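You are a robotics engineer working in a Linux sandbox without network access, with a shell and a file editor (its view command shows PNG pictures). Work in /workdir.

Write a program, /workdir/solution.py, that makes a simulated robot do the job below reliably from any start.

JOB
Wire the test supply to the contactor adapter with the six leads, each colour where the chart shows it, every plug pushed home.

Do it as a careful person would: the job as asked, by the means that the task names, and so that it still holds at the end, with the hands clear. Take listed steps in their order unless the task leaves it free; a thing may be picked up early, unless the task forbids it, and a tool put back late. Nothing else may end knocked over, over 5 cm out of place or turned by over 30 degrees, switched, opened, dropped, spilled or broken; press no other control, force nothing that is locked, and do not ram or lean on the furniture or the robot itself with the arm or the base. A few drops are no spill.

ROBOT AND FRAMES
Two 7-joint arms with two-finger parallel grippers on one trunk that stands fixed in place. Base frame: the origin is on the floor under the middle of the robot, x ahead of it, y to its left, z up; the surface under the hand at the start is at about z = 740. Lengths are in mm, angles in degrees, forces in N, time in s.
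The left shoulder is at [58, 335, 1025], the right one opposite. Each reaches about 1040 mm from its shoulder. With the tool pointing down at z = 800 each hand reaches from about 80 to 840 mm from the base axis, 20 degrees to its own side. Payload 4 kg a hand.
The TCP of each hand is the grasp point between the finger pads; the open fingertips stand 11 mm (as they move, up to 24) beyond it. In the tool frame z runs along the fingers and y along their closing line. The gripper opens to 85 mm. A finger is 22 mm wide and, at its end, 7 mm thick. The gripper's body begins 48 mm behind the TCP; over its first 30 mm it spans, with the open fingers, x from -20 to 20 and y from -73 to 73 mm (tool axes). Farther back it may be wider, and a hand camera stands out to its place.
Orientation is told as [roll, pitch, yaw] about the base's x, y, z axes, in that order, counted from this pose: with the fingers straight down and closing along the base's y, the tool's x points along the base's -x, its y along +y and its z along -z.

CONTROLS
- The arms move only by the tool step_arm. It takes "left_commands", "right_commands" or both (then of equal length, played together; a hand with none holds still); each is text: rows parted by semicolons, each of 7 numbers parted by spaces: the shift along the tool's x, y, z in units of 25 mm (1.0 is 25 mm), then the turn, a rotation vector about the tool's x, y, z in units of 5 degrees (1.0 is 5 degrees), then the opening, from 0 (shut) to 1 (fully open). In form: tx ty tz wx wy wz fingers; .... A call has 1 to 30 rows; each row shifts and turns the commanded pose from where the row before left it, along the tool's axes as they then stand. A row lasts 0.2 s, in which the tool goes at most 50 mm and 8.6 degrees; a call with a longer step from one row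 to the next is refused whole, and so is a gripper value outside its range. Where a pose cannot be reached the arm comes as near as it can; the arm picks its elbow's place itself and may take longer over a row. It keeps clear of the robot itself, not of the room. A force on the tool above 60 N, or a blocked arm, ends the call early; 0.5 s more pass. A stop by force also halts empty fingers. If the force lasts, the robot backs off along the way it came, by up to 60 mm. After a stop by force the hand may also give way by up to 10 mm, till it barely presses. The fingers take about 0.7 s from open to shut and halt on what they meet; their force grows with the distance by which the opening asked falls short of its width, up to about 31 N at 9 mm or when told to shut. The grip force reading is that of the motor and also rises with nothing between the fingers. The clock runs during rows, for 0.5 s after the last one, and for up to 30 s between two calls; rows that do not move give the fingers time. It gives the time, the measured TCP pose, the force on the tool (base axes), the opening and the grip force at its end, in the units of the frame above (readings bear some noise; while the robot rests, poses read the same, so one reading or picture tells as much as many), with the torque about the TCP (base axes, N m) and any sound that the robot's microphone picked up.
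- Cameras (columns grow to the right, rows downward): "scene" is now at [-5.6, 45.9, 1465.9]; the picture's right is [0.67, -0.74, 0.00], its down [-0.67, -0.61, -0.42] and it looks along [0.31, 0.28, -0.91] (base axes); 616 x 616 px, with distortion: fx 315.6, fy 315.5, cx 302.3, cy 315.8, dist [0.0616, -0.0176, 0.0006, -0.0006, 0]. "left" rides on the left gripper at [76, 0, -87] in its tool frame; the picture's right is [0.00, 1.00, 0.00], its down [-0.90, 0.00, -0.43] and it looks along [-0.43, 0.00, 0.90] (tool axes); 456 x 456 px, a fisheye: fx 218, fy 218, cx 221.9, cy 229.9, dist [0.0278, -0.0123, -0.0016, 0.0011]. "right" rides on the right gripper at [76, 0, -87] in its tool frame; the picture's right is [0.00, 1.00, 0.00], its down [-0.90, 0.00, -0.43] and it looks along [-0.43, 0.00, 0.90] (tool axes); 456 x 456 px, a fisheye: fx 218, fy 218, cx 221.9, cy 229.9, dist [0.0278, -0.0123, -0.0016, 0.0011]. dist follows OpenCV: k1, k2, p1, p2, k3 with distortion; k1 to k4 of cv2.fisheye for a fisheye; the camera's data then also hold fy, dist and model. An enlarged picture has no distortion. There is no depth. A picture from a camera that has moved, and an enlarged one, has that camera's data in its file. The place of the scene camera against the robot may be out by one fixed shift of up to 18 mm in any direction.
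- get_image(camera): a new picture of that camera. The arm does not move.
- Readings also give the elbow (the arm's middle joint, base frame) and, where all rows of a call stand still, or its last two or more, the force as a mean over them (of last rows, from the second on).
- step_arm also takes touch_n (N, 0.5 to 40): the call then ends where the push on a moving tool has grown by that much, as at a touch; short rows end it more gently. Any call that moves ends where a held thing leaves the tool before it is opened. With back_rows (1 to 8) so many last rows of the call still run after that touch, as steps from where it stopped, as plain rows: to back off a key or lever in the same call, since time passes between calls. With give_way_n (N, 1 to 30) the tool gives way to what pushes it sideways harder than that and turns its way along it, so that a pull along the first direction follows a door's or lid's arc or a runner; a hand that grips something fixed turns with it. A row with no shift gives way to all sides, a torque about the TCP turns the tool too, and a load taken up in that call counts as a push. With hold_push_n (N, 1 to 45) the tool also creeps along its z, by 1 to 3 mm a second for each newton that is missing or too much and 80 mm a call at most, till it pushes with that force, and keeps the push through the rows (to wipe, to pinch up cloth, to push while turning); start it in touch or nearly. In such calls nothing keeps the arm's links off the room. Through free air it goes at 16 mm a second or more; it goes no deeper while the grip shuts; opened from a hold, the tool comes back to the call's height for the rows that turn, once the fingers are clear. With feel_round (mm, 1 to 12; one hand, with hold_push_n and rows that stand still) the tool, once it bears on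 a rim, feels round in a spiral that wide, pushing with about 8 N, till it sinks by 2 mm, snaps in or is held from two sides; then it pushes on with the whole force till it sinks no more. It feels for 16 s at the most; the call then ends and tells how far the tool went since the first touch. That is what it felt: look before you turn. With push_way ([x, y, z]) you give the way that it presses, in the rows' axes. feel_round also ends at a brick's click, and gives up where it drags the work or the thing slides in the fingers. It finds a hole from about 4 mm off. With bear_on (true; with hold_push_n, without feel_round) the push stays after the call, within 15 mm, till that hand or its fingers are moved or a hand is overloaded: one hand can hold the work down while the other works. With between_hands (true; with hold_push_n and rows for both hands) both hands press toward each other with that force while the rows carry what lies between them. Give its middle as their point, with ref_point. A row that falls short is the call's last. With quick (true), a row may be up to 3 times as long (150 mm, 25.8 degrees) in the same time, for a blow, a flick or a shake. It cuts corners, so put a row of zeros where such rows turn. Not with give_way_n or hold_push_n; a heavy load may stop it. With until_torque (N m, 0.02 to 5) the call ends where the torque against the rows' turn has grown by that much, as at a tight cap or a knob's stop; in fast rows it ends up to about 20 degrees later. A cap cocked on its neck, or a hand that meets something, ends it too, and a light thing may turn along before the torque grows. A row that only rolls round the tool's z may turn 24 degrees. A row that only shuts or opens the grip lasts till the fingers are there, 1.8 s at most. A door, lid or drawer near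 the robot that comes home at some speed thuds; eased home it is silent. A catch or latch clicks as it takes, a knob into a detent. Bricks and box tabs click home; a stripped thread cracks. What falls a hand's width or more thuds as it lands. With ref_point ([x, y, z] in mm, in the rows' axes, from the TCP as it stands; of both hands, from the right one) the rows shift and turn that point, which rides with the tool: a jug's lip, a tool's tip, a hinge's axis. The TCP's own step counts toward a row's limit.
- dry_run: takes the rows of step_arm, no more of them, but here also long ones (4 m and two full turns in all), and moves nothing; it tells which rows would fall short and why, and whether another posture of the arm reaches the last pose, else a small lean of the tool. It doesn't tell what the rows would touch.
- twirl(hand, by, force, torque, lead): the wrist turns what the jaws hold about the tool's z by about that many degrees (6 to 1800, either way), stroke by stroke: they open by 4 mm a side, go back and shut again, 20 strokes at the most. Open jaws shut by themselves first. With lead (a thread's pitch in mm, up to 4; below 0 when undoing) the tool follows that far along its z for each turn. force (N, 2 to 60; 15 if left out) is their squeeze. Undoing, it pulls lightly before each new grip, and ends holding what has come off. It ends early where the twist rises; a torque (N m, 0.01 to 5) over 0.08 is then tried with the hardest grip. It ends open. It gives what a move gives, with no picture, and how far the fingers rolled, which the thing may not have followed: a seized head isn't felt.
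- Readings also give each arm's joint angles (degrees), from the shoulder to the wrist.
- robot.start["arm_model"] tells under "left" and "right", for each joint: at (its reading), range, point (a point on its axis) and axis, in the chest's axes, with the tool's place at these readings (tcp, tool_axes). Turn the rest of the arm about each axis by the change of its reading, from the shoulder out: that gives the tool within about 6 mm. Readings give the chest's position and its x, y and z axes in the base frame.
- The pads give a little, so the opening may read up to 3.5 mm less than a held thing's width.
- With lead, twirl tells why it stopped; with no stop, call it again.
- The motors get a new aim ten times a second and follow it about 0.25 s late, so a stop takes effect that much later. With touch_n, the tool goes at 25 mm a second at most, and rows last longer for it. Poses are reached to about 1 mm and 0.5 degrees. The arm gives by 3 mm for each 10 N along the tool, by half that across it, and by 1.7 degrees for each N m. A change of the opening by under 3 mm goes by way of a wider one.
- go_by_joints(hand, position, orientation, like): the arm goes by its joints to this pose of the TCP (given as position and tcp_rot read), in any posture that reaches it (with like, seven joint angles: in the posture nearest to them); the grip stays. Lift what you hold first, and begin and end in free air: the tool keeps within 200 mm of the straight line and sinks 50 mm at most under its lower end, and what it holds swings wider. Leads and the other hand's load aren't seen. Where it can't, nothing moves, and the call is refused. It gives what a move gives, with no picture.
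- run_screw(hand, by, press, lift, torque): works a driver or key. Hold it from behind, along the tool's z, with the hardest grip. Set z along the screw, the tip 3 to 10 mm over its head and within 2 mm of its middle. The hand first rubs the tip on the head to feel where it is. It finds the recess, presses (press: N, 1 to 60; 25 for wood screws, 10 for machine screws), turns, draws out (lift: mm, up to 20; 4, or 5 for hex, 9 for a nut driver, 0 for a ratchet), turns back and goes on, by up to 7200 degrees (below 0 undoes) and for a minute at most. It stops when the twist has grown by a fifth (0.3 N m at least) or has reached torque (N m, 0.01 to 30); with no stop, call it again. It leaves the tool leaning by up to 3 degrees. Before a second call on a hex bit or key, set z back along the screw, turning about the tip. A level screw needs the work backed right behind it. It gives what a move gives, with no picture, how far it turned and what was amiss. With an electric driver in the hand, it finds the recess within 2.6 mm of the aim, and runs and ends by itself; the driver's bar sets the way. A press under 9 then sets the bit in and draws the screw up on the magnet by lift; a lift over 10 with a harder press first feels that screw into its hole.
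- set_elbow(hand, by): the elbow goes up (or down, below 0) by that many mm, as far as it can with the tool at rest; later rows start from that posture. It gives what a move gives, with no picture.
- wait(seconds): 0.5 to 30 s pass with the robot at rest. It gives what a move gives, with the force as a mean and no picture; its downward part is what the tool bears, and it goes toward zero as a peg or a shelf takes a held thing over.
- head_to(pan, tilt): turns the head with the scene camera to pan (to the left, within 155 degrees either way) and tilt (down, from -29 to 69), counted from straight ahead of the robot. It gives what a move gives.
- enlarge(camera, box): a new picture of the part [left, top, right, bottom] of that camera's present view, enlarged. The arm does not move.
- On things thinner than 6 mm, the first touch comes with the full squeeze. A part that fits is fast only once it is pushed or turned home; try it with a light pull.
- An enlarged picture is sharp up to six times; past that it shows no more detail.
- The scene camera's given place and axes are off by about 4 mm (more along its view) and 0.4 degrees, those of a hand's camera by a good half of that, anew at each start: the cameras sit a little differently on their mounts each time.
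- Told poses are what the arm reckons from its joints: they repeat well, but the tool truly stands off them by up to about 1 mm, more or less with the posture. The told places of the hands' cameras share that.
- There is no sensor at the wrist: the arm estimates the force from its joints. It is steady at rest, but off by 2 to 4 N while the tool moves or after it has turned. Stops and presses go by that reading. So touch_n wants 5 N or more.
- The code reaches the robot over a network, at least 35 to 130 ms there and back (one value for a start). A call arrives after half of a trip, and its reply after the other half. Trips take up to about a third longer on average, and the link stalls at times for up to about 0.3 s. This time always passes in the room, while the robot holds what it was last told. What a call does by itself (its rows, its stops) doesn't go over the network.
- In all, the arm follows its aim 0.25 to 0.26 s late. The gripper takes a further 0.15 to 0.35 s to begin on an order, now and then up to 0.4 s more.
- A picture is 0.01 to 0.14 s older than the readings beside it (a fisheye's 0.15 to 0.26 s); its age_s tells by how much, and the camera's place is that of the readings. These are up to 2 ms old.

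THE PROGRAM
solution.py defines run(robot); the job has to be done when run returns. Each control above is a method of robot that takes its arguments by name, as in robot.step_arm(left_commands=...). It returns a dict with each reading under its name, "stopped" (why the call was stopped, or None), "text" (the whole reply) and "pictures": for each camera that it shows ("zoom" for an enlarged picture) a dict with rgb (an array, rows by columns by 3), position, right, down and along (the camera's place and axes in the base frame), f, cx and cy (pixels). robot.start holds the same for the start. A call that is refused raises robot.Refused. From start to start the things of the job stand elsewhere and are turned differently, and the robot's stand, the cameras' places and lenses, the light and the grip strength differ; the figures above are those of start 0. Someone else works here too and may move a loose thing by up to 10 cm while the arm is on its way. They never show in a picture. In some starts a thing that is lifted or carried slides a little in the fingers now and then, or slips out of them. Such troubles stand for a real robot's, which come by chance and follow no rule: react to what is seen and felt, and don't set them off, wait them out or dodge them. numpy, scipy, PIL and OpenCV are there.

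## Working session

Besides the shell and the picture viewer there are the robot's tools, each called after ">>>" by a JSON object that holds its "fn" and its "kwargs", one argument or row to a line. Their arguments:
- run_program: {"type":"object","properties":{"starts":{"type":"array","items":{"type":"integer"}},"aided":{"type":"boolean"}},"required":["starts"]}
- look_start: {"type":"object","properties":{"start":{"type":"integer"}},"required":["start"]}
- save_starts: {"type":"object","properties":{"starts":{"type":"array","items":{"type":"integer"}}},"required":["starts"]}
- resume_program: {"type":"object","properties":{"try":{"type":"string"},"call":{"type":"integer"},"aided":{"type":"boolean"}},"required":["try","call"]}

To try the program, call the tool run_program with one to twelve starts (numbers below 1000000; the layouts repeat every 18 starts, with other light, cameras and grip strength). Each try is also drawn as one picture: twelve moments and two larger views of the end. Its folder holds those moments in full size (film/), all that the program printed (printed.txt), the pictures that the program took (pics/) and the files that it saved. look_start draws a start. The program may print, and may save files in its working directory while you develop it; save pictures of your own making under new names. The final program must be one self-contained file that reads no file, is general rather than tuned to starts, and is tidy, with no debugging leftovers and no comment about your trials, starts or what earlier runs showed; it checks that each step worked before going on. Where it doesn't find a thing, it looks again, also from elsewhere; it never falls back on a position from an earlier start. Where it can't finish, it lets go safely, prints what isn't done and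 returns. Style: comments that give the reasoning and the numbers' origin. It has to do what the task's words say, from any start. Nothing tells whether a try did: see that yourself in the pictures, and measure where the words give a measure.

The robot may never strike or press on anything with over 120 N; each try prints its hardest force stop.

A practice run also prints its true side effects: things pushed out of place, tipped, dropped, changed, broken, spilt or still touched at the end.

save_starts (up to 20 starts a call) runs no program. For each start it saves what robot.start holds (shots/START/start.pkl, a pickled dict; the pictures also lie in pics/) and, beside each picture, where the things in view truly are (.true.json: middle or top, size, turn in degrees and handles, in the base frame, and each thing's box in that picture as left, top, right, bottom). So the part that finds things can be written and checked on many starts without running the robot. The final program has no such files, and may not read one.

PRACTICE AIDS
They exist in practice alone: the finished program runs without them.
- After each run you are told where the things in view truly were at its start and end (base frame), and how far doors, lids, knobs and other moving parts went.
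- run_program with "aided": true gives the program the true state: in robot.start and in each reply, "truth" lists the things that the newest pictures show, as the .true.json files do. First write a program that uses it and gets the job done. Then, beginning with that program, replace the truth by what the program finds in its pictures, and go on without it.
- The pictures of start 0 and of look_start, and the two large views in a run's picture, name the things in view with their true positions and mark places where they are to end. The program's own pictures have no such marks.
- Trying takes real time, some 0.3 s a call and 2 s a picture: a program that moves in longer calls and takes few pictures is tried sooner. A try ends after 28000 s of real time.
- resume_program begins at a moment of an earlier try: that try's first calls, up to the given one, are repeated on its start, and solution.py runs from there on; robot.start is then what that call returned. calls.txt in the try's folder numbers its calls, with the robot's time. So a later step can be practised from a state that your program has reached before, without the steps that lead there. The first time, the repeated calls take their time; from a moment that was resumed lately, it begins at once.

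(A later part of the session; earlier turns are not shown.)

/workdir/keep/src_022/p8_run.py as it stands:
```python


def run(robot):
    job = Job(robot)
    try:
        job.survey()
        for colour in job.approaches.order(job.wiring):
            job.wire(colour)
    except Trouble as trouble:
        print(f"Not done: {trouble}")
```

```bash
cd /workdir && cat src/p3_view.py src/p4_box.py
```

```text
# --------------------------------------------------------------------------- pictures

class View:
    """A picture with its camera: maps between pixels and the base frame."""

    def __init__(self, picture):
        self.rgb = picture["rgb"]
        self.place = np.array(picture["position"], float)
        self.axes = np.column_stack([picture["right"], picture["down"], picture["along"]])
        self.focal = np.array([picture["f"], picture.get("fy", picture["f"])])
        self.centre = np.array([picture["cx"], picture["cy"]])
        self.lens, self.dist = picture.get("model"), picture.get("dist")

    def pixels(self, points):
        c = (np.asarray(points, float) - self.place) @ self.axes
        x, y, z = c[..., 0], c[..., 1], c[..., 2]
        k = self.dist
        if self.lens == "fisheye":
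            r = np.hypot(x, y) + 1e-9
            t = np.arctan2(r, z)
            scale = t * (1 + k[0] * t ** 2 + k[1] * t ** 4 + k[2] * t ** 6 + k[3] * t ** 8) / r
            x, y = x * scale, y * scale
        else:
            x, y = x / np.maximum(z, 1e-3), y / np.maximum(z, 1e-3)
            if k is not None:
                r2 = np.minimum(x * x + y * y, 4.0)      # the polynomial folds back beyond the corners
                scale = 1 + k[0] * r2 + k[1] * r2 ** 2 + k[4] * r2 ** 3
                x, y = (x * scale + 2 * k[2] * x * y + k[3] * (r2 + 2 * x * x),
                        y * scale + k[2] * (r2 + 2 * y * y) + 2 * k[3] * x * y)
        return np.stack([x, y], -1) * self.focal + self.centre

    def shows(self, points, margin=2):
        uv = self.pixels(points)
        return ((uv > margin) & (uv < np.array(self.rgb.shape[1::-1]) - 1 - margin)).all(-1)

    def sample(self, points, image=None):
        """The colour (or that of another image of the same size) at points of the base frame."""
        image = self.rgb.astype(np.float32) if image is None else image
        uv = self.pixels(points).astype(np.float32)
        flat = uv.reshape(-1, 2)
        padded = np.zeros((-(-len(flat) // 1024) * 1024, 2), np.float32)     # remap wants a modest 2-D map
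        padded[:len(flat)] = flat
        found = cv2.remap(image, padded.reshape(-1, 1024, 2), None, cv2.INTER_LINEAR,
                          borderMode=cv2.BORDER_REPLICATE)
        return found.reshape(len(padded), -1)[:len(flat)].reshape(*uv.shape[:-1], *image.shape[2:])

    def smooth(self):
        return cv2.GaussianBlur(self.rgb.astype(np.float32), (0, 0), 0.8)

    def vivid(self):
        """The picture with its hues made stronger: a grey plug differs from the table in little else."""
        return self.smooth + 3 * cv2.GaussianBlur(self.smooth - self.smooth.mean(2, keepdims=True), (0, 0), 0.6)

    def log_colours(self, blur=0.8):
        """Logarithms of the colours: their differences do not depend on light or colour cast."""
        return np.log(cv2.GaussianBlur(self.rgb.astype(np.float32), (0, 0), blur) + 12)

    def onto(self, point, height):
        """Where the line of sight through a point comes to this height."""
        return self.place + (point - self.place) * (height - self.place[2]) / (point[2] - self.place[2])

    def scale_at(self, point):
        """Pixels per mm."""
        return self.focal[0] / ((point - self.place) @ self.axes[:, 2])


def level_grid(centre, reach, step):
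    """Points of a level square about a centre, as an array of rows and columns."""
    offsets = np.arange(-reach, reach + step / 2, step)
    x, y = np.meshgrid(offsets, offsets)
    return np.stack([x, y, np.zeros_like(x)], -1) + centre


def peaks(score, apart, count):
    """(row, column) of the highest spots of a map that lie some cells apart."""
    score, found = score.astype(float), []
    for _ in range(count):
        r, c = np.unravel_index(score.argmax(), score.shape)
        found.append((r, c))
        score[max(0, r - apart):r + apart + 1, max(0, c - apart):c + apart + 1] = -np.inf
    return found


def moved(image, by):
    """The image sampled at each pixel plus an offset (columns, rows)."""
    return cv2.warpAffine(image, np.float32([[1, 0, -by[0]], [0, 1, -by[1]]]), image.shape[1::-1],
                          borderMode=cv2.BORDER_REPLICATE)


def edge_lines(view, points, tangents):
    """Where points of an outline lie in a picture, and the unit vectors across the outline there."""
    uv = view.pixels(points)
    along = unit(view.pixels(points + 0.1 * tangents) - uv)
    return uv, along[:, ::-1] * [1, -1]


def fit_outline(view, outline, spread, reaches, dark_left=False):
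    """Pull a model's outline onto the edges of a picture.

    outline(changes) gives points and tangents; `spread` is how large each change is likely to
    be, and `reaches` how far (mm) edges are sought in each round; with dark_left only those count
    that are darker left of the tangent.  Gives the changes and the share of the outline on edges.
    """
    image = view.smooth if dark_left else view.vivid
    spread = np.array(spread, float)
    changes = np.zeros(len(spread))
    scale = view.scale_at(outline(changes)[0].mean(0))
    for reach in reaches:
        uv, across = edge_lines(view, *outline(changes))
        span = max(2.0, reach * scale)
        steps = np.arange(-np.ceil(span) - 2, np.ceil(span) + 2.1, 0.5)
        spots = uv[:, None] + steps[:, None] * across[:, None]
        profile = np.mean([cv2.remap(image, np.float32(spots + k * across[:, None, ::-1] * [1, -1]), None,
                                     cv2.INTER_LINEAR, borderMode=cv2.BORDER_REPLICATE) for k in (-1, 0, 1)], 0)
        slope = profile[:, 4:] - profile[:, :-4]
        slope = np.linalg.norm(np.minimum(slope, 0) if dark_left else slope, axis=2)
        slope /= profile.mean((1, 2))[:, None] + 20
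        before, here, after, steps = slope[:, :-2], slope[:, 1:-1], slope[:, 2:], steps[3:-3]
        merit = np.tanh(here / 0.25) * np.exp(-(steps / span) ** 2) * (here > before) * (here >= after)
        pick = np.arange(len(uv)), merit.argmax(1)
        before, here, after = before[pick], here[pick], after[pick]
        offset = steps[pick[1]] + 0.25 * np.clip((after - before) / (2 * here - before - after + 1e-9), -1, 1)
        edges = uv + offset[:, None] * across
        clear = np.tanh(here / 0.15) ** 2 * (merit[pick] > 0) * view.shows(outline(changes)[0])

        def misses(c):
            return np.sum((view.pixels(outline(c)[0]) - edges) * across, 1)

        slopes = np.column_stack([misses(changes + 0.01 * c) + offset for c in np.diag(spread)]) * 100
        step = np.zeros(len(spread))
        for tolerance in (span, span / 2, span / 3, span / 3):
            # Edges are good to about half a pixel; far-off ones belong to something else.
            weight = clear / (1 + ((slopes @ step - offset) / tolerance) ** 2) ** 2 / 0.5 ** 2
            step = np.linalg.solve(slopes.T * weight @ slopes + np.eye(len(spread)),
                                   slopes.T * weight @ offset - changes / spread)
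        changes += step * spread
    return changes, np.mean(clear * (np.abs(misses(changes)) < max(1.0, 0.25 * scale)))


def mount_error(view, tcp, axes):
    """How far (tool frame) a hand's camera truly sits from its told place, judged by where it
    sees its own fully open pads; zeros if they do not show clearly."""
    points, tangents = [], []
    for side in (1, -1):
        # A pad's outline against the room: its far edge, its end and its rounded near corner.
        corners = np.array([(-11, 42.7, -26), (-11, 42.7, 11), (9, 42.7, 11), (9, 49.2, 11)])
        for a, b in zip(corners * [1, side, 1], corners[1:] * [1, side, 1]):
            points += list(np.linspace(a, b, 14)[3:-3])
            tangents += [side * unit(a - b)] * 8
    points, tangents = tcp + np.array(points) @ axes.T, np.array(tangents) @ axes.T
    inward = unit(np.cross(tangents, points - view.place))
    errors = np.array(list(itertools.product(np.arange(-9, 9.1, 1.5), repeat=3)))
    spots = points - (errors @ axes.T)[:, None]
    light = view.log_colours().mean(2)
    contrast = np.tanh(view.sample(spots - inward, light) - view.sample(spots + inward, light))
    rough = errors[contrast.mean(1).argmax()]
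    change, support = fit_outline(view, lambda c: (points - axes @ (rough + c), tangents), (2, 2, 2),
                                  (1.5, 1.0, 1.0), dark_left=True)
    return (rough + change) * (support > 0.6)


# --------------------------------------------------------------------------- boxes and chart

# Both boxes are 220 x 100 x 45 with two rows of three sockets, each in a black ring.
SOCKET_Z = TABLE_Z + 45.0
RING_INNER, RING_OUTER = 5.0, 8.5
# (toward the chart, to the left) from the middle of a box's sockets, in the chart's reading order
SOCKET_GRID = np.array([(back, left) for back in (25.0, -25.0) for left in (42.0, 0.0, -42.0)])


class Panel:
    """One box's field of sockets; its heading points from the front of the bench to the chart."""

    def __init__(self, middle, heading):
        self.middle, self.heading = np.array(middle, float), heading
        self.axes = np.array([level(heading), level(heading + 90), UP])
        self.sockets = self.middle + SOCKET_GRID @ self.axes[:2]

    def point(self, back, left, up=0.0):
        return self.middle + np.array([back, left, up]) @ self.axes

    def local(self, points):
        return (points - self.middle) @ self.axes.T


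def block_gap(points, radii, low, high):
    """The gap between balls and a block with these corners; below 0 where they overlap."""
    beyond = np.maximum(np.array(low) - points, points - np.array(high))
    return (np.linalg.norm(beyond.clip(0), axis=-1) + beyond.max(-1).clip(None, 0) - radii).min(-1)


class Bench(Panel):
    """Both boxes, in a frame midway between them.  The left hand serves the supply, the right one
    the adapter."""

    def __init__(self, panels):
        super().__init__(np.mean([p.middle for p in panels], 0), np.mean([p.heading for p in panels]))
        self.panels = dict(zip(HANDS, panels))
        # The chart stands behind the boxes and leans back by 22 degrees.
        self.chart_foot = self.point(105, 0, -45)
        self.chart_up = unit(UP + 0.4 * self.axes[0])

    def gap(self, balls, filled=()):
        """The gap between balls and the table, boxes, contactor, chart and the plugs in `filled`."""
        points, radii = balls[..., :3], balls[..., 3]
        supply, adapter = (self.panels[hand].local(points) for hand in HANDS)
        chart = (points - self.chart_foot) @ np.column_stack(
            [np.cross(self.axes[1], self.chart_up), self.axes[1], self.chart_up])
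        gaps = [(points[..., 2] - radii - TABLE_Z).min(-1),
                block_gap(supply, radii, (-50, -67, -45), (50, 153, 0)),
                block_gap(adapter, radii, (-50, -153, -45), (50, 67, 0)),
                block_gap(adapter, radii, (-39, -144, 0), (39, -92, 50)),          # contactor
                block_gap(adapter, radii, (-22, -144, 0), (22, -92, 74)),          # its cap
                block_gap(chart, radii, (0, -1500, 0), (300, 1500, 330))]          # other charts stand in line
        return np.min(gaps + [self.plug_gap(balls, *socket) for socket in filled], 0)

    def plug_gap(self, balls, hand, index):
        """The gap to a seated plug with the stiff first piece of its cable."""
        socket = self.panels[hand].sockets[index]
        return gap_between(balls, np.vstack([rod(socket + 6 * UP, socket + 30 * UP, 7, 4),
                                             rod(socket + 40 * UP, socket + 64 * UP, 3, 5)]))


def match_panels(response, grid, count, spare=0):
    """The best places for the socket pattern in a map of how socket-like each spot is.

    A place scores as its worst socket, after leaving out `spare` that may be hidden.
    """
    step = grid[0, 1, 0] - grid[0, 0, 0]
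    headings = np.arange(-90, 90, 3.0)
    best, best_heading = np.full(response.shape, -np.inf), np.zeros(response.shape)
    for heading in headings:
        spots = np.sort([moved(response, s[:2] / step) for s in Panel(np.zeros(3), heading).sockets], 0)
        score = 0.7 * spots[spare] + 0.3 * spots.mean(0)
        best_heading[score > best] = heading
        best = np.maximum(best, score)
    return [(best[r, c], Panel(grid[r, c], best_heading[r, c])) for r, c in peaks(best, int(75 / step), count)]


def spot_panels(view):
    """Likely places of a panel in a wide picture, where a socket is only a dark dot."""
    grid = level_grid([600, 0, SOCKET_Z], 720, 3.0)[:, 90:-60]
    light = view.sample(grid, view.log_colours(0.3)).mean(2)
    dot = cv2.GaussianBlur(light, (0, 0), 1.0)
    around = [moved(dot, 6 * level(a)[:2]) for a in np.arange(0, 360, 45.0)]
    response = np.where(view.shows(grid), np.sort(around, 0)[2] - dot, 0)
    return [panel for _, panel in match_panels(np.tanh(response / 0.3).astype(np.float32), grid, 6)]


def ring_likeness(view, grid):
    """How well the socket's ring pattern fits at each spot of a level grid (a correlation, up to 1)."""
    step = grid[0, 1, 0] - grid[0, 0, 0]
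    half = int(round(11 / step))
    r = np.linalg.norm(level_grid(np.zeros(3), half * step, step), axis=2)

    def inside(radius):
        return np.clip((radius - r) / (1.5 * step) + 0.5, 0, 1)

    pattern = 1 - inside(RING_OUTER) + 0.8 * (inside(RING_INNER) - inside(2.3))
    light = view.sample(grid).mean(2)
    light = cv2.copyMakeBorder(light, half, half, half, half, cv2.BORDER_REPLICATE)
    fit = cv2.matchTemplate(light, pattern.astype(np.float32), cv2.TM_CCOEFF_NORMED)
    return np.where(view.shows(grid), fit, 0).astype(np.float32)


def find_panels(view, near):
    """The supply's and the adapter's panel in an enlarged picture, or None."""
    grid = level_grid(near, 260, 1.0)
    likeness = ring_likeness(view, grid)
    found = match_panels(cv2.dilate(likeness, np.ones((3, 3))), grid, 2)
    if min(score for score, _ in found) < 0.45:
        return None
    a, b = (panel for _, panel in found)
    if not 130 < np.linalg.norm(a.middle - b.middle) < 260:
        return None
    panels = []
    for panel in (a, b):
        # The robot stands in front of the bench, so "toward the chart" is away from it.
        panel = Panel(panel.middle, wrapped(panel.heading + 180 * (level(panel.heading) @ panel.middle < 0)))
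        rings = []
        for socket in panel.sockets:
            patch = level_grid(socket, 15, 0.5)
            rings.append(patch[tuple(peaks(ring_likeness(view, patch), 9, 1)[0])])
        offsets = panel.local(np.array(rings))[:, :2]
        twist = np.angle(np.sum((offsets @ [1, 1j]) * (SOCKET_GRID @ [1, -1j])), deg=True)
        panels.append(Panel(np.mean(rings, 0), panel.heading + twist))
    return sorted(panels, key=lambda panel: -panel.middle @ panels[0].axes[1])


def follow_panel(before, after, panel, side):
    """Where a panel of one picture stands in a later one, or None if it has not moved.  It goes by the
    look of the box's whole top, whose middle lies 43 mm to that side."""
    def top(view, place, margin):
        back, left = np.mgrid[-56 - margin:57 + margin:2, -116 - margin:117 + margin:2][..., None]
        return view.sample(place.middle + back * place.axes[0] + (left + 43 * side) * place.axes[1], view.smooth)

    look, fits = top(before, panel, 0), []
    for twist in range(-60, 61, 2):
        turned = Panel(panel.middle, panel.heading + twist)
        fit = cv2.matchTemplate(top(after, turned, 120), look, cv2.TM_CCOEFF_NORMED)
        fits.append((fit.max(), Panel(turned.point(*(2 * np.array(peaks(fit, 1, 1)[0]) - 120)), turned.heading)))
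    fit, found = max(fits, key=lambda option: option[0])
    unmoved = cv2.matchTemplate(top(after, panel, 0), look, cv2.TM_CCOEFF_NORMED)[0, 0]
    return found if fit > max(0.5, unmoved + 0.04) else None


def fit_panel(view, panel, reach):
    """A panel as a hand's camera sees it, from the rings that show within `reach` of where they
    should; gives it with the number of rings' worth of outline that was found.

    Its height is left free, so that the error in the camera's place goes wholly into the result
    and cancels against that in a plug seen by the same camera.
    """
    seen = view.shows(panel.sockets, 10)
    if not seen.any():
        return panel, 0.0
    shifts = level_grid(np.zeros(3), reach + 12, 1.0)
    score = sum(cv2.GaussianBlur(ring_likeness(view, shifts + socket).clip(0) ** 2, (0, 0), 1.0)
                for socket in panel.sockets[seen])
    start = panel.middle + shifts[12:-12, 12:-12][tuple(peaks(score[12:-12, 12:-12], 1, 1)[0])]
    ways = np.array([*panel.axes[:2], unit(panel.sockets[seen].mean(0) - view.place)])
    spokes = level(np.arange(0, 360, 12.0))

    def changed(changes):
        return Panel(start + changes[:3] @ ways, panel.heading + changes[3])

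    def rings(changes):
        points = changed(changes).sockets[seen, None] + np.vstack([RING_OUTER * spokes, RING_INNER * spokes])
        return points.reshape(-1, 3), np.tile(np.cross(UP, np.vstack([spokes, -spokes])), (seen.sum(), 1))

    changes, support = fit_outline(view, rings, (2, 2, 4, 1), (1.6, 1.2, 0.7, 0.4), dark_left=True)
    return changed(changes), support * seen.sum()
```

```bash
cd /workdir && cat src/p5_plug.py src/p6_plan.py src/p8_run.py
```

```text
# --------------------------------------------------------------------------- plugs

# Each lead's colour as log(red / green), log(blue / green) and the log of its brightness
# against the light surfaces around it.
COLOURS = {"red": (0.88, -0.08, -0.65), "green": (-0.72, -0.49, -0.55), "blue": (-0.39, 0.49, -0.5),
           "brown": (0.28, -0.24, -0.7), "grey": (-0.02, 0.02, -0.2), "black": (-0.01, 0.0, -1.1)}
TABLE_TINT = (-0.14, -0.10)
# Along a plug from its tip: the pin ends at 14, the 13 mm thick body at 48, the sleeve at 58.
PIN, BODY_MIDDLE, PLUG_LENGTH, BODY_RADIUS = 14.0, 31.0, 58.0, 6.5


def _plug_outline():
    """Rows of (distance from the tip, radius, angle round the axis, taper).  Angles 0 and 180 are
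    the flanks; points at other angles lie on the rim of an end face."""
    rows = []
    for angle in (0, 180):
        rows += [(s, 1.8, angle, 0) for s in (3, 6, 9)]
        rows += [(s, BODY_RADIUS, angle, 0) for s in np.linspace(17, 44, 16)]
        rows += [(s, 5.0 + (48 - s) / 2, angle, -0.5) for s in (46, 47)]
        rows += [(s, 2.7 + (58 - s) * 0.11, angle, -0.11) for s in (50.5, 52.5, 54.5, 56.5)]
    rows += [(PIN, 5.2, -angle, 0) for angle in np.linspace(35, 145, 9)]
    rows += [(-0.3, 0.9, -angle, 0) for angle in (75, 90, 105)]
    rows += [(48, 5.0, angle, 0) for angle in (25, 31, 149, 155)]
    rows += [(PLUG_LENGTH, 2.7, angle, 0) for angle in (32, 148)]
    return np.array(rows, float)


PLUG_OUTLINE = _plug_outline()
ON_RIM = PLUG_OUTLINE[:, 2] % 180 != 0
# (distance from the tip, distance from the axis) of spots that show the plug's colour, and that do not
PLUG_INSIDE = np.array([(17, 3.5), (23, 4), (33, 3), (44, 3.5), (51, 1.5), (56, 0.5)])
PLUG_OUTSIDE = np.array([(9, 4), (19, 8.5), (31, 8.5), (43, 8.5), (52, 5.5), (58, 4.5)])


class Plug:
    """The middle of a plug's body, and its axis from the pin toward the cable."""

    def __init__(self, middle, axis):
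        self.middle, self.axis = np.array(middle, float), unit(axis)

    def at(self, from_tip):
        return self.middle + np.multiply.outer(np.subtract(from_tip, BODY_MIDDLE), self.axis)

    def covers(self, point):
        return np.linalg.norm(self.at(np.arange(PIN, PLUG_LENGTH)) - point, axis=1).min() < 10

    def seen_from(self, eye):
        """The line of sight, the way across the plug in the picture, and the way through it that
        points toward the cable in the picture."""
        sight = unit(self.middle - eye)
        across = unit(np.cross(self.axis, sight))
        return sight, across, np.cross(self.axis, across) * np.copysign(1, sight @ self.axis)

    def outline(self, eye):
        _, across, through = self.seen_from(eye)
        s, radius, angle, taper = (column[:, None] for column in PLUG_OUTLINE.T)
        centres = self.at(s[:, 0])
        through = through * np.sign(((centres - eye) @ self.axis) * ((self.middle - eye) @ self.axis))[:, None]
        cos, sin = np.cos(np.radians(angle)), np.sin(np.radians(angle))
        outward = cos * across + sin * through
        return centres + radius * outward, np.where(ON_RIM[:, None], cos * through - sin * across,
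                                                    self.axis + taper * outward)


def tints(log_colours, light):
    """Colours in the terms of COLOURS."""
    red, green, blue = np.moveaxis(log_colours, -1, 0)
    return np.stack([red - green, blue - green, (red + green + blue) / 3 - light], -1)


def unlikeness(tint, colour):
    """How far tints are from a lead's colour; shade and gloss vary a tint by about 1 on this scale."""
    wanted = np.array(COLOURS[colour])
    hue, strength = unit(wanted[:2]), np.linalg.norm(wanted[:2])
    off = tint - wanted
    return np.sqrt((off[..., :2] @ hue / (0.08 + 0.3 * strength)) ** 2
                   + (off[..., :2] @ [-hue[1], hue[0]] / (0.08 + 0.1 * strength)) ** 2 + (off[..., 2] / 0.55) ** 2)


def off_table(tint, table):
    """How sure it is (0 to 1) that tints are neither the table's nor a shadow on it."""
    apart = np.maximum(np.linalg.norm((tint - table)[..., :2], axis=-1) / 0.06, (table[2] - tint[..., 2]) / 0.6)
    return 1 - 1 / (1 + apart ** 4)


def likeness(tint, colour, table=None):
    """How sure it is (0 to 1) that tints are a lead's."""
    alike = 1 / (1 + (unlikeness(tint, colour) / 1.8) ** 4)
    return np.float32(alike if table is None else alike * off_table(tint, table))


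def match_plug(view, colour, guesses, reach, shown=None, table=None):
    """Slide each guess over the picture by up to `reach` (one value, or sideways and up) to where its
    outline and colour fit best; gives (score, plug), the best first."""
    shown = np.ones(len(ON_RIM), bool) if shown is None else shown
    scale = view.scale_at(np.mean([guess.middle for guess in guesses], 0))
    shrink = min(1.0, 1.6 / scale)                   # 1.6 pixels a mm are enough here
    image = cv2.resize(view.log_colours(0.5 * scale), None, fx=shrink, fy=shrink)
    tint = tints(image, np.percentile(image.mean(2), 75))
    alike = cv2.blur(likeness(tint, colour, table), (3, 3))
    down, right = np.gradient(np.float32(tint * [2, 2, 1]), axis=(0, 1))
    edges = [np.tanh(np.linalg.norm(np.cos(a) * right + np.sin(a) * down, axis=2) / 0.06).astype(np.float32)
             for a in np.arange(8) * np.pi / 8]
    edges = [edges[k] - 0.5 * edges[k - 4] for k in range(8)]        # an edge the other way speaks against it
    half = (np.broadcast_to(reach, 2) * scale * shrink).astype(int)

    def window(chart, uv):
        return cv2.getRectSubPix(chart, (2 * half + 1).tolist(), tuple((uv + 0.5) * shrink - 0.5))

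    found = []
    for guess in guesses:
        uv, across = edge_lines(view, *guess.outline(view.place))
        ways = np.round(np.arctan2(across[:, 1], across[:, 0]) / (np.pi / 8)).astype(int) % 8
        flank = np.array([1, -1])[:, None, None] * guess.seen_from(view.place)[1]
        inside, outside = (view.pixels(guess.at(spots[:, 0]) + spots[:, 1:] * flank).reshape(-1, 2)
                           for spots in (PLUG_INSIDE, PLUG_OUTSIDE))
        score = (np.mean([window(edges[k], p) for k, p in zip(ways[shown], uv[shown])], 0).clip(0)
                 * np.mean([window(alike, p) for p in inside], 0)
                 * (1 - 0.6 * np.mean([window(alike, p) for p in outside], 0)))
        row, column = np.unravel_index(score.argmax(), score.shape)
        slide = view.axes[:, :2] @ ([column, row] - half) / (shrink * view.scale_at(guess.middle))
        found.append((score[row, column], Plug(guess.middle + slide, guess.axis)))
    return sorted(found, key=lambda f: -f[0])


def fit_plug(view, matches, ways, leans, shown=None):
    """Refine matches and give the best with its merit, 1 for a flawless one.

    `ways` and `leans` are the likely changes of a plug's middle and of its axis.
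    """
    shown = np.ones(len(ON_RIM), bool) if shown is None else shown
    fits = []
    for score, plug in matches:
        def changed(changes):
            return Plug(plug.middle + changes[:len(ways)] @ ways, plug.axis + changes[len(ways):] @ leans)

        changes, support = fit_outline(view, lambda c: [part[shown] for part in changed(c).outline(view.place)],
                                       np.ones(len(ways) + len(leans)), (1.5, 1.0, 0.6, 0.4))
        fits.append((changed(changes), support * np.sqrt(score)))
    return max(fits, key=lambda fit: fit[1])


def find_hanging_plug(view, colour, expected, reach):
    """A plug that hangs pin down within `reach` of a point."""
    sight, across, through = Plug(expected, UP).seen_from(view.place)
    far = np.linalg.norm(expected - view.place)
    guesses = [Plug(expected + deeper * sight, UP + lean * across)
               for deeper in np.arange(-reach, reach + 1, 0.05 * far) for lean in np.arange(-0.3, 0.31, 0.06)]
    matches = match_plug(view, colour, guesses, reach)[:4]
    sight = unit(matches[0][1].middle - view.place)
    return fit_plug(view, matches, np.array([2 * across, 2 * UP, 8 * sight]), 0.05 * np.array([across, through]))


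def find_held_plug(view, colour, expected):
    """The plug between a hand's pads, which keep its axis square to their closing line."""
    sight, across, through = expected.seen_from(view.place)
    # The plug dents the pads, so its flanks do not show where they touch.
    shown = ON_RIM | (np.abs(PLUG_OUTLINE[:, 0] - 35) > 10)
    guesses = [Plug(expected.middle + deeper * sight, expected.axis) for deeper in np.arange(-21, 16, 3.0)]
    return fit_plug(view, match_plug(view, colour, guesses, (6, 14), shown),
                    np.array([2 * across, 2 * expected.axis, 4 * sight]),
                    np.array([0.005 * across, 0.1 * through]), shown)


def plug_rise(view, colour, socket):
    """How far a plug stands above its seat in a socket, or None if it is not there."""
    seated = Plug(socket + (BODY_MIDDLE - PIN) * UP, UP)
    sight, across, _ = seated.seen_from(view.place)
    matches = match_plug(view, colour, [seated], 9)
    if matches[0][0] < 0.13:         # a plug behind cables still scores over 0.15, an empty socket under 0.1
        return None
    plug, _ = fit_plug(view, matches, np.array([across, UP]), 0.02 * np.array([across]))
    return np.linalg.solve(np.column_stack([sight, across, UP]), plug.middle - seated.middle)[2]


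def table_map(view, middle, reach):
    """A level grid about a point, its tints and the table's tint, which is the most common one."""
    grid = level_grid(middle, reach, 1.0)
    colours = view.sample(grid, view.log_colours(0.7 * view.scale_at(middle)))
    tint = tints(colours, np.percentile(colours.mean(2), 75))
    some = tint[::5, ::5][view.shows(grid[::5, ::5]) & (tint[::5, ::5, 2] > -0.5)]
    # The boxes' grey can fill as much of a picture as the table, but is less green.
    greenish = some[np.abs(some[:, :2] - TABLE_TINT).max(1) < 0.08]
    return grid, tint, np.median(greenish, 0) if len(greenish) else np.array([*TABLE_TINT, 0])


def find_lying_plugs(view, colour, near, reach, height=TABLE_Z):
    """The plugs of one lead that lie within `reach` of a point, the clearest first (two at most).

    Each carries `clutter`: the share of a finger's room to its right and left that something else takes up.
    """
    grid, tint, table = table_map(view, np.array([*near[:2], height + BODY_RADIUS]), reach)
    thick = cv2.blur(likeness(tint, colour, table) * view.shows(grid, 8), (9, 9))
    slim = thick - cv2.blur(thick, (41, 41))
    colours = view.log_colours()
    light = np.percentile(view.sample(grid[::5, ::5], colours).mean(2), 75)
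    found = []
    for spot in peaks(slim, 14, 8):
        if slim[spot] < 0.3 or any(merit > 0.6 and plug.covers(grid[spot]) for merit, plug in found):
            continue
        guesses = [Plug(grid[spot], level(heading)) for heading in np.arange(0, 360, 7.5)]
        matches = [(score, Plug(view.onto(plug.middle, grid[spot][2]), plug.axis))
                   for score, plug in match_plug(view, colour, guesses, 16, table=table)[:2]]
        if matches[0][0] < 0.2:
            continue
        plug, merit = fit_plug(view, matches, 2 * np.eye(3)[:2], 0.06 * np.cross([UP], matches[0][1].axis))
        merit = max(merit, matches[0][0] - 0.1)      # in a soft picture a grey plug has hardly a sharp edge
        strips = np.outer(np.arange(-21, 22), np.cross(UP, plug.axis))[:, None] + plug.at(np.arange(18, 45, 2))
        strips = tints(view.sample(strips, colours), light)
        own = np.median(strips[17:-17], (0, 1))
        if merit > 0.35 and min(COLOURS, key=lambda name: unlikeness(own, name)) == colour:
            plug.clutter = off_table(np.stack([strips[:12], strips[-12:]]), table).mean((1, 2))
            found.append((merit, plug))
    found = [plug for _, plug in sorted(found, key=lambda f: -f[0])]
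    return found[:1] + [plug for plug in found[1:] if not found[0].covers(plug.middle)][:1]


def read_chart(view, bench):
    """The colour of each socket's disc on the chart, {hand: six colours}, or None.

    The chart shows both boxes from above, so its two rows of six discs are the two rows of sockets.
    """
    flat = level_grid(np.zeros(3), 280, 1.0)[130:-130]
    grid = bench.chart_foot - flat[..., :1] * bench.axes[1] + (150 - flat[..., 1:2]) * bench.chart_up
    colours = view.sample(grid, view.log_colours())
    spokes = level(np.arange(0, 360, 15.0))[:, :2]
    # A disc is about 30 mm across; its lettering and its wire spoil the contrast on a few spokes.
    discs = np.max([np.sort([(moved(colours, (radius + 2.5) * spoke) - moved(colours, (radius - 2) * spoke)).mean(2)
                             for spoke in spokes], 0)[4] for radius in (13, 14.5, 16)], 0)
    spots = np.array(peaks(discs, 30, 12))
    if discs[tuple(spots.T)].min() < 0.08:
        return None
    rows = spots[spots[:, 0].argsort()].reshape(2, 6, 2)
    rows = np.take_along_axis(rows, rows[..., 1:].argsort(1), 1)
    if np.ptp(rows[..., 0], axis=1).max() > 50 or np.ptp(rows[0, :, 1] - rows[1, :, 1]) > 30:
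        return None
    wiring = {}
    for hand, box in zip(HANDS, (rows[:, :3], rows[:, 3:])):
        seen = []
        for spot in box.reshape(-1, 2):
            ink, paper = (np.median(colours[tuple(np.clip(np.round(spot + radius * spokes).astype(int), 0,
                                                          np.array(discs.shape) - 1).T)], 0) for radius in (11.5, 20))
            seen.append(tints(ink - paper, 0))
        cost = np.array([[unlikeness(tint, colour) for colour in COLOURS] for tint in seen])
        pairs = optimize.linear_sum_assignment(cost)       # each box takes each colour once
        if cost[pairs].max() > 3:
            return None
        wiring[hand] = [list(COLOURS)[i] for i in pairs[1]]
    return wiring


# --------------------------------------------------------------------------- where the hands work

# How a hand holds a plug: as taken off the table, ready for a socket, or meant so but badly.
FLAT, UPRIGHT, ASKEW = "flat", "upright", "askew"
# An upright plug is held with the hand leaning by TILT, the least at which the cable passes the
# hand's back, and GRIP_AT from its tip, which leaves the pads 11 mm above the box when it is home.
TILT, GRIP_AT = 40.0, 40.0
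# For each way of holding one plug: the hand's tilt that sends the cable out clear of it, and how
# far ahead of and below the hand the other plug's grip point then hangs.
HANGING = {FLAT: (30.0, 73.0, 305.0), UPRIGHT: (18.0, 42.0, 286.0), ASKEW: (18.0, 42.0, 286.0)}


class Stance:
    """One hand's poses at the station: the place in front of the boxes where plugs are taken out
    of the air.  It has one heading for that, and one for holding the lead up for the other hand."""

    def __init__(self, station, outward, low_heading, high_heading):
        def at(heading, back, up, tilt):
            return pose(station - back * level(heading) + up * UP, heading, tilt)

        self.catching = at(low_heading, 0, 0, TILT)
        self.watching = at(low_heading, 36, 10, TILT)
        self.waiting = at(low_heading, 85, 30, TILT)
        self.holding = {how: at(high_heading, ahead, below, tilt) for how, (tilt, ahead, below) in HANGING.items()}
        # Where the hands pass each other; leaning so, the cable between them sags away from them.
        self.abreast = shifted(at((low_heading + high_heading) / 2, 55, 150, 22), 68 * outward)


def choose_station(arms, bench, rolls):
    """The station and both hands' stances, such that the arms are at ease and keep clear of each other."""
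    options = []
    for left in (-100, -50, 0, 50, 100):
        # So high that the hands see a plug against the boxes' white tops, not the adapter's grey front.
        station, stances = bench.point(-110, left, 58), {hand: [] for hand in HANDS}
        for hand, swing, more in itertools.product(HANDS, range(0, 71, 10), (0, 15)):
            arm, roll, heading = arms[hand], rolls[hand], bench.heading - SIDE[hand] * swing
            stance = Stance(station, SIDE[hand] * bench.axes[1], heading, heading - SIDE[hand] * more)
            strains, balls = zip(*(arm.easiest(p, roll) for p in (
                stance.watching, stance.abreast, stance.holding[FLAT], stance.holding[UPRIGHT])))
            if max(strains) < STRAIN_LIMIT:
                # On the way down the wrist comes near to straight, which no single pose shows.
                down = arm.track(arm.easy_postures(stance.abreast, roll),
                                 path_through([stance.abreast, stance.catching]))[1][-1]
                cost = np.sort(down)[:5].mean() + max(strains) + (swing / 60) ** 2 + more / 40
                stances[hand].append((cost, stance, balls[0], balls[1], np.vstack(balls[2:])))
        for a, b in itertools.product(*stances.values()):
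            gap = min(gap_between(mine, yours) for mine, yours in zip(a[2:], b[:1:-1]))
            options.append((a[0] + b[0] + max(0, 65 - gap) / 8 + (left / 120) ** 2, station, a[1], b[1]))
    if not options:
        raise Trouble("the arms cannot both reach the place in front of the boxes")
    _, station, *stances = min(options, key=lambda option: option[0])
    return station, dict(zip(HANDS, stances))


class Approaches:
    """What each heading of the hand costs at each socket, given the plugs that stand around it."""

    SWINGS = np.arange(-68, 69, 4.0)

    def __init__(self, arms, bench):
        self.strain, self.gap, self.gap_to = {}, {}, {}
        sockets = list(itertools.product(HANDS, range(6)))
        for hand, index in sockets:
            panel = bench.panels[hand]
            poses = np.array([pose(panel.sockets[index] + (GRIP_AT - PIN) * UP, panel.heading + swing, TILT)
                              for swing in self.SWINGS])
            balls = hand_balls(tcp_of(poses), tool_axes(poses))
            self.gap[hand, index] = bench.gap(balls)
            self.gap_to[hand, index] = {other: bench.plug_gap(balls, *other) for other in sockets}
            for roll in (1, -1):
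                # A hand may have to lean 6 degrees more, and best comes a little from its own side.
                strains = [arms[hand].easiest(p + [0, 0, 30, 0, 6], roll)[0] for p in poses]
                self.strain[hand, index, roll] = strains + ((self.SWINGS + 12 * SIDE[hand]) / 40) ** 2
        # The last joint's stops lie where the camera faces the shoulder, which is near all poses with
        # an upright plug.  Each arm keeps to one side of the stops for the whole job.
        self.rolls = {hand: min((1, -1), key=lambda roll: sum(
            np.minimum(self.strain[hand, index, roll], STRAIN_LIMIT).mean() for index in range(6))) for hand in HANDS}

    def best(self, socket, filled):
        """The cost and the heading (from the panel's) of the best approach."""
        gap = np.min([self.gap[socket]] + [self.gap_to[socket][other] for other in filled if other != socket], 0)
        cost = self.strain[(*socket, self.rolls[socket[0]])] + (np.maximum(0, 10 - gap) / 4) ** 2
        return cost.min(), self.SWINGS[cost.argmin()]

    def order(self, wiring):
        """The order of the colours in which seated plugs are least in the way."""
        def cost(colours):
            sockets = [(hand, wiring[hand].index(colour)) for colour in colours for hand in HANDS]
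            return sum(self.best(socket, sockets[:k])[0] for k, socket in enumerate(sockets))

        return min(itertools.permutations(COLOURS), key=cost)


def lying_grips(plug, bench, filled):
    """Poses that take a lying plug from above, each with the gap that the hand then has to the things
    around.  The camera is over the pin, so that the cable leaves by the hand's free side."""
    # The finger on a crowded side keeps close to the plug: 3.5 of its 5 mm of play may go.
    middle = plug.middle - 3.5 * np.tanh(4 * np.diff(plug.clutter)) * np.cross(UP, plug.axis)
    for tilt in (0, -12, -24, -36, 15, 30):
        # The pads' lowest corner passes the plug's axis by 4.5 mm, 2 mm clear of the table.
        lowest = (PAD_END - GRIP[2]) * np.cos(np.radians(tilt)) + PAD_HALF * abs(np.sin(np.radians(tilt)))
        grip = pose(middle + (lowest - 4.5) * UP, heading_of(plug.axis), tilt)
        balls = hand_balls(tcp_of(grip), tool_axes(grip))
        balls[:, 2] = np.maximum(balls[:, 2], middle[2] + balls[:, 3] + 12)   # what it lies on is no obstacle
        yield grip, bench.gap(balls, filled)


def run(robot):
    job = Job(robot)
    if not attempt(job.survey):
        print("Not done: no lead is wired.")
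        return
    faults = job.wire_all()
    for hand, index in faults:
        print(f"Not done: the {job.wiring[hand][index]} plug is not known to be home in the {BOX[hand]}.")
    if not faults:
        print("All twelve plugs snapped home and stand where the chart shows them.")
```

```bash
cd /workdir && sed -n 1,300p src/p7_job.py
```

```text
# --------------------------------------------------------------------------- the job

BOX = {"left": "supply", "right": "adapter"}
MISHAPS = 10         # so many steps may fail with one lead before it is given up


def attempt(step, *arguments):
    """Run a step; tells whether it worked, and prints why not."""
    try:
        step(*arguments)
    except Trouble as trouble:
        print(f"Setback: {trouble}.")
        return False
    return True


class Job:
    def __init__(self, robot):
        self.body = Body(robot)
        self.bench = self.wiring = self.station = self.stances = self.approaches = None
        self.rests = {}
        self.surveyed = {}       # hand: its panel as the scene camera, with its own error, sees it
        self.sighted = set()     # the hands that have measured their panel from close by
        self.filled = set()      # (hand, index) of the sockets that hold a plug
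        self.lying = {}          # colour: its plugs as last seen on the table
        self.in_hand = {}        # hand: its upright plug in the tool frame

    def socket_of(self, hand, colour):
        return hand, self.wiring[hand].index(colour)

    # Looking around

    def survey(self):
        """Find the boxes, read the chart and plan where the hands will work."""
        body = self.body
        view, first_pan = body.lenses["scene"], body.reading["head pan, tilt"][0]
        for pan in (0, 40, -40, None):
            for guess in spot_panels(view)[:2]:
                self.choose_rests(guess.middle)
                self.rest(*HANDS)
                panels = find_panels(body.zoom("scene", guess.middle, 260), guess.middle)
                if panels:
                    self.bench = Bench(panels)
                    self.wiring = read_chart(body.zoom("scene", self.bench.point(160, 0, 100), 260), self.bench)
                if self.wiring:
                    self.plan()
                    return
            if pan is not None:
                view = body.look_toward(first_pan + pan)
        raise Trouble("the boxes or the chart were not found")

    def plan(self):
        self.surveyed = dict(self.bench.panels)
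        self.body.room_gap = self.room_gap
        self.choose_rests(self.bench.middle)
        self.approaches = Approaches(self.body.arms, self.bench)
        self.station, self.stances = choose_station(self.body.arms, self.bench, self.approaches.rolls)

    def choose_rests(self, work):
        """At rest a hand is beside the work and so high that it hides nothing from the scene camera."""
        for hand, side in SIDE.items():
            aside = np.clip(side * work[1] + 440, 330, 700)
            place = np.array([420 - 0.35 * (aside - 330), side * aside, 1170])
            # With the camera facing away from the shoulder, the last joint is in the middle of its range.
            self.rests[hand] = pose(place, heading_of(self.body.arms[hand].shoulder - place), 0)

    def find_lead(self, colour):
        """Look for a lead with the scene camera: where it was last seen, then all over the bench."""
        places = [self.bench.point(-190, left, -45) for left in (-10, -250, 230)]
        if self.lying.get(colour):
            places.insert(0, self.lying[colour][0].middle)
        searches = [(place, TABLE_Z) for place in places] + [(self.bench.middle, SOCKET_Z)]
        searches += [(self.bench.point(back, left, -45), TABLE_Z)
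                     for back, left in ((-150, 110), (-150, -130), (-150, 450), (-30, 330), (-30, -300))]
        found = []
        for place, height in searches:
            view = self.body.zoom("scene", place, 170)
            plugs = find_lying_plugs(view, colour, place, 200, height)
            found += [plug for plug in plugs if not any(known.covers(plug.middle) for known in found)]
            if len(plugs) == 2 or len(found) >= 2:
                return plugs if len(plugs) == 2 else found[:2]
        if not found:
            self.body.look_toward(heading_of(self.bench.middle))
            raise Trouble(f"the {colour} lead was not found")
        return found

    # Getting about

    def is_at(self, hand, goal):
        return np.abs(change_between(self.body.aim[hand], goal)).max() < 4

    def room_gap(self, hand, balls):
        """The gap between an arm's balls and the things on the bench, or a lead that hangs from the other."""
        gap, other = self.bench.gap(balls, self.filled), OTHER[hand]
        if list(self.body.holds) == [other] and self.is_at(other, self.stances[other].holding[self.body.holds[other]]):
            gap = np.minimum(gap, gap_between(balls, rod(self.station - 30 * UP, self.station + 240 * UP, 20, 10)))
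        return gap

    def rest(self, *hands):
        """Take empty hands up and out of the way."""
        body = self.body
        for hand in sorted(hands, key=lambda h: -body.aim[h][2]):
            if body.aim[hand][2] < 900:      # among plugs and cables
                self.withdraw(hand, 70)
            for tries in itertools.count():
                if self.is_at(hand, self.rests[hand]):
                    break
                try:
                    body.reach(hand, self.rests[hand], stray=np.inf if tries else STRAY)
                except NoWay:
                    if tries == 4:
                        raise
                    self.withdraw(hand, 80, [UP] if tries > 1 and body.aim[hand][2] < 1100 else None)

    def withdraw(self, hand, distance, ways=None):
        """Move a hand back from where it is, by the first of some ways unless another is freer."""
        body = self.body
        back, out = -tool_axes(body.aim[hand])[:, 2], unit(self.rests[hand][:3] + UP - body.aim[hand][:3])
        ways = ways or (back + UP, UP, out + UP, out, out * [1, 1, 0.01])
        # Near the shoulder a leaning hand folds the elbow to its stop, so it may also stand up.
        goals = [shifted(body.aim[hand], distance * unit(way)) * [1, 1, 1, 1, lean]
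                 for way in ways for lean in (1, 1 - distance / 160)]
        gaps = [body.room_gap(hand, hand_balls(tcp_of(goal), tool_axes(goal))) for goal in goals]
        costs = [body.cost_of([{hand: goal}]) + k / 2 + max(0, min(25, max(gaps) - 10) - gaps[k])
                 for k, goal in enumerate(goals)]
        body.glide({hand: goals[np.argmin(costs)]}, 0.6)

    def travel(self, hand, goal, then, roll=0):
        """Bring an empty hand to a pose; by way of a place above it if there is no direct way."""
        body = self.body
        try:
            body.reach(hand, goal, then, roll)
        except NoWay:
            halfway = change_between(goal, self.rests[hand]) / 2
            vias = [goal + halfway * [1, 1, 1, 0, 1], shifted(goal, 120 * UP), goal + halfway, self.rests[hand]]
            costs = [next(body.ways_to(hand, via, [goal, *then], roll))[0] for via in vias]
            body.reach(hand, vias[np.argmin(costs)], [goal, *then] if min(costs) < STRAIN_LIMIT else (), roll)
            body.reach(hand, goal, then, roll)

    def carry(self, *moves):
        """Straight moves of both hands while they hold the lead."""
        body = self.body
        for done, goals in enumerate(moves):
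            try:
                body.prepare(*moves[done:])
                body.glide(goals, ease=0.5)
            except NoWay:        # then one after the other, first the hand whose move slackens the lead
                for hand in sorted(goals, key=lambda h: np.linalg.norm((goals[h] - body.aim[OTHER[h]])[:3])):
                    body.reach(hand, goals[hand], (), self.approaches.rolls[hand], stray=50)

    # Poses at the sockets

    def over_socket(self, hand, colour, up, back=0.0, tilt=TILT):
        """The pose that holds an upright plug's tip `up` over its socket."""
        socket, panel = self.socket_of(hand, colour), self.bench.panels[hand]
        heading = panel.heading + self.approaches.best(socket, self.filled)[1]
        return pose(panel.sockets[socket[1]] + (GRIP_AT + up) * UP - back * level(heading), heading, tilt)

    def spread(self, hand, colour):
        """Over the boxes, above the cables that are in, and clear of the other arm at its socket.

        As far as the arm's reach allows, the plug leans toward the chart, so that the cable falls
        that way and leaves the sockets in front free.
        """
        arms, rolls, other = self.body.arms, self.approaches.rolls, OTHER[hand]
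        over = {h: self.over_socket(h, colour, 125, 35) for h in HANDS}
        missing = max(0, 210 - np.linalg.norm(over["left"][:3] - over["right"][:3]))
        place = over[hand][:3] + SIDE[hand] * missing / 2 * self.bench.axes[1]
        at_socket = arms[other].easiest(self.over_socket(other, colour, 0), rolls[other])[1]

        def cost(option):
            strain, balls = arms[hand].easiest(option, rolls[hand])
            return (strain + max(0, 70 - gap_between(balls, at_socket)) / 10
                    + (option[4] + abs(option[3] - over[hand][3]) / 2) / 10)

        return min((pose(place, over[hand][3] + swing, tilt)
                    for swing in range(-30, 31, 10) for tilt in (15, 22, 29, 36)), key=cost)

    # Taking up a lead

    def lift_off(self, hand, free_plug):
        """The pose that holds a flat plug with the cable nearly taut, as straight over the other's tip
        as the arm can come."""
        arm, home = self.body.arms[hand], self.stances[hand].holding[FLAT]
        home = shifted(home, (free_plug.middle[2] - 20 - self.station[2]) * UP)
        out = (free_plug.at(0) - self.station) * [1, 1, 0]
        return next((p for p in (shifted(home, share * out) for share in np.linspace(1, 0.2, 9))
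                     if max(arm.easiest(shifted(p, up * UP), self.approaches.rolls[hand])[0] for up in (0, 90)) < 3), home)

    def choose_plug(self, plugs, hands):
        """The hand and plug for the easiest pick, with its pose and the lead's other plug."""
        options = []
        for hand, (plug, other) in itertools.product(hands, zip(plugs, plugs[::-1])):
            arm = self.body.arms[hand]
            own_side = SIDE[hand] * (plug.middle - self.station) @ self.bench.axes[1]
            for grip, gap in lying_grips(plug, self.bench, self.filled):
                strain = max(arm.easiest(p)[0] for p in (grip, shifted(grip, 130 * UP)))
                options.append((strain + 12 * plug.clutter.mean() + (max(0, 16 - gap) / 4) ** 2
                                + abs(grip[4]) / 24 - own_side / 150, gap, hand, plug, grip, other))
        _, gap, *choice = min(options, key=lambda option: option[0])
        if gap < -4:
            raise Trouble("there is no room for the hand beside the plugs")
        return choice

    def pick_up(self, colour):
        """Take a lead off the table by one plug and let the other hang at the station."""
        body = self.body
        self.rest(*HANDS)
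        self.lying[colour] = self.find_lead(colour)
        hand, plug, grip, other = self.choose_plug(self.lying[colour], HANDS)
        body.opening[hand] = AJAR
        # The lead may be moved meanwhile, so the hand looks twice on its way down.
        for height, reach in ((130, 140), (45, 75)):
            self.travel(hand, shifted(grip, height * UP), [grip])
            plugs = find_lying_plugs(body.zoom(hand, plug.middle, reach), colour, plug.middle, reach,
                                     TABLE_Z if plug.middle[2] < SOCKET_Z else SOCKET_Z)
            if height == 45:
                other = next((p for p in plugs if not p.covers(plug.middle)), other)
                plugs = [p for p in plugs if p.covers(plug.middle) and p.axis @ plug.axis > 0.9]
            if not plugs:
                raise Trouble(f"the {colour} plug is not where it was seen")
            _, plug, grip, second = self.choose_plug(plugs, [hand])
            other = other if second is plug else second
        body.count_from_here(hand)
        body.glide({hand: shifted(grip, 16 * UP)}, 0.4)
        if not body.glide({hand: grip}, 0.8, touch_n=8) and body.pose(hand)[2] > grip[2] + 3.5:
            body.nudge(hand, -3.5 * UP)          # bearing on it, the opening fingers wipe it aside
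            body.set_fingers(hand, 48)
            raise Trouble(f"the fingers met something beside the {colour} plug")
        body.grip(hand, FLAT)
        body.nudge(hand, 110 * UP, 1.0, ease=0.5)
        start, holding = self.lift_off(hand, other), self.stances[hand].holding[FLAT]
        body.reach(hand, start, [shifted(start, 90 * UP)], self.approaches.rolls[hand], stray=70)
        body.nudge(hand, 90 * UP, 3.6)           # at 25 mm/s the plug stands up and leaves the table without a swing
        body.prepare({hand: holding})
        body.glide({hand: holding}, 3.2, ease=1)

    def grip_seated(self, hand, colour, higher=0.0):
        """Take hold of a plug in its socket.  Others may hide it, so the fingers tell whether it is there."""
        body = self.body
        body.opening[hand] = AJAR
        grip = self.over_socket(hand, colour, higher - PIN)
        self.travel(hand, self.over_socket(hand, colour, 70, 70), [grip], self.approaches.rolls[hand])
        body.glide({hand: self.over_socket(hand, colour, 25, 30)}, 0.8, rest=1)
        body.count_from_here(hand)
        body.glide({hand: grip}, 1.0)
        body.set_fingers(hand, 0)
        if body.width(hand) < PLUG_WIDTHS[0]:
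            self.filled.discard(self.socket_of(hand, colour))
        body.grip(hand, UPRIGHT)

    def pull_out(self, hand, colour):
        """Take a seated plug out again, so that its partner can hang at the station."""
        body = self.body
        for holder in list(body.holds):
            body.glide({holder: self.spread(holder, colour)}, 1.0)
        self.rest(*(h for h in HANDS if h not in body.holds))
        self.grip_seated(hand, colour)
        self.filled.discard(self.socket_of(hand, colour))
        body.nudge(hand, 50 * UP, 1.2, rest=2)
        self.sight_held(hand, colour, fresh=True)
        body.glide({hand: self.spread(hand, colour)}, 1.0)

    def raise_lead(self, hand):
        """Bring the only hand that holds the lead to where the free plug hangs at the station."""
        body, goal = self.body, self.stances[hand].holding[self.body.holds[hand]]
        if self.is_at(hand, goal):
            return
        self.rest(OTHER[hand])
        # Slowly, and feeling for a snag: the free plug may lie among the seated ones.
        roll = self.approaches.rolls[hand]
        high = next((p for p in (shifted(goal, up * UP) for up in (50, 35, 20))
                     if body.arms[hand].easiest(p, roll)[0] < 3), goal)
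        try:
            body.prepare({hand: high}, {hand: goal})
        except NoWay:
            body.reach(hand, high, [goal], roll, stray=70)
        if not body.glide({hand: high}, 5, touch_n=9):
            self.put_down()
            raise Trouble("the lead snagged as it was raised")
        body.glide({hand: goal}, 2.2, ease=1)

    def put_down(self):
        """Lay the lead on the table under the station and let go."""
        body = self.body
        *lower, hand = sorted(body.holds, key=lambda h: body.aim[h][2])
        for other in lower:
            body.let_go(other)
        above = self.stances[hand].abreast
        try:
            self.rest(OTHER[hand])
            body.reach(hand, above, stray=60)
        finally:             # even from the wrong place, the lead is lowered rather than dropped
            if hand in body.holds:
                body.nudge(hand, (TABLE_Z + 45 - body.aim[hand][2]) * UP, touch_n=8)
                body.let_go(hand, 40)
                body.nudge(hand, 100 * UP, 1.0)

    # Taking a plug out of the air
```

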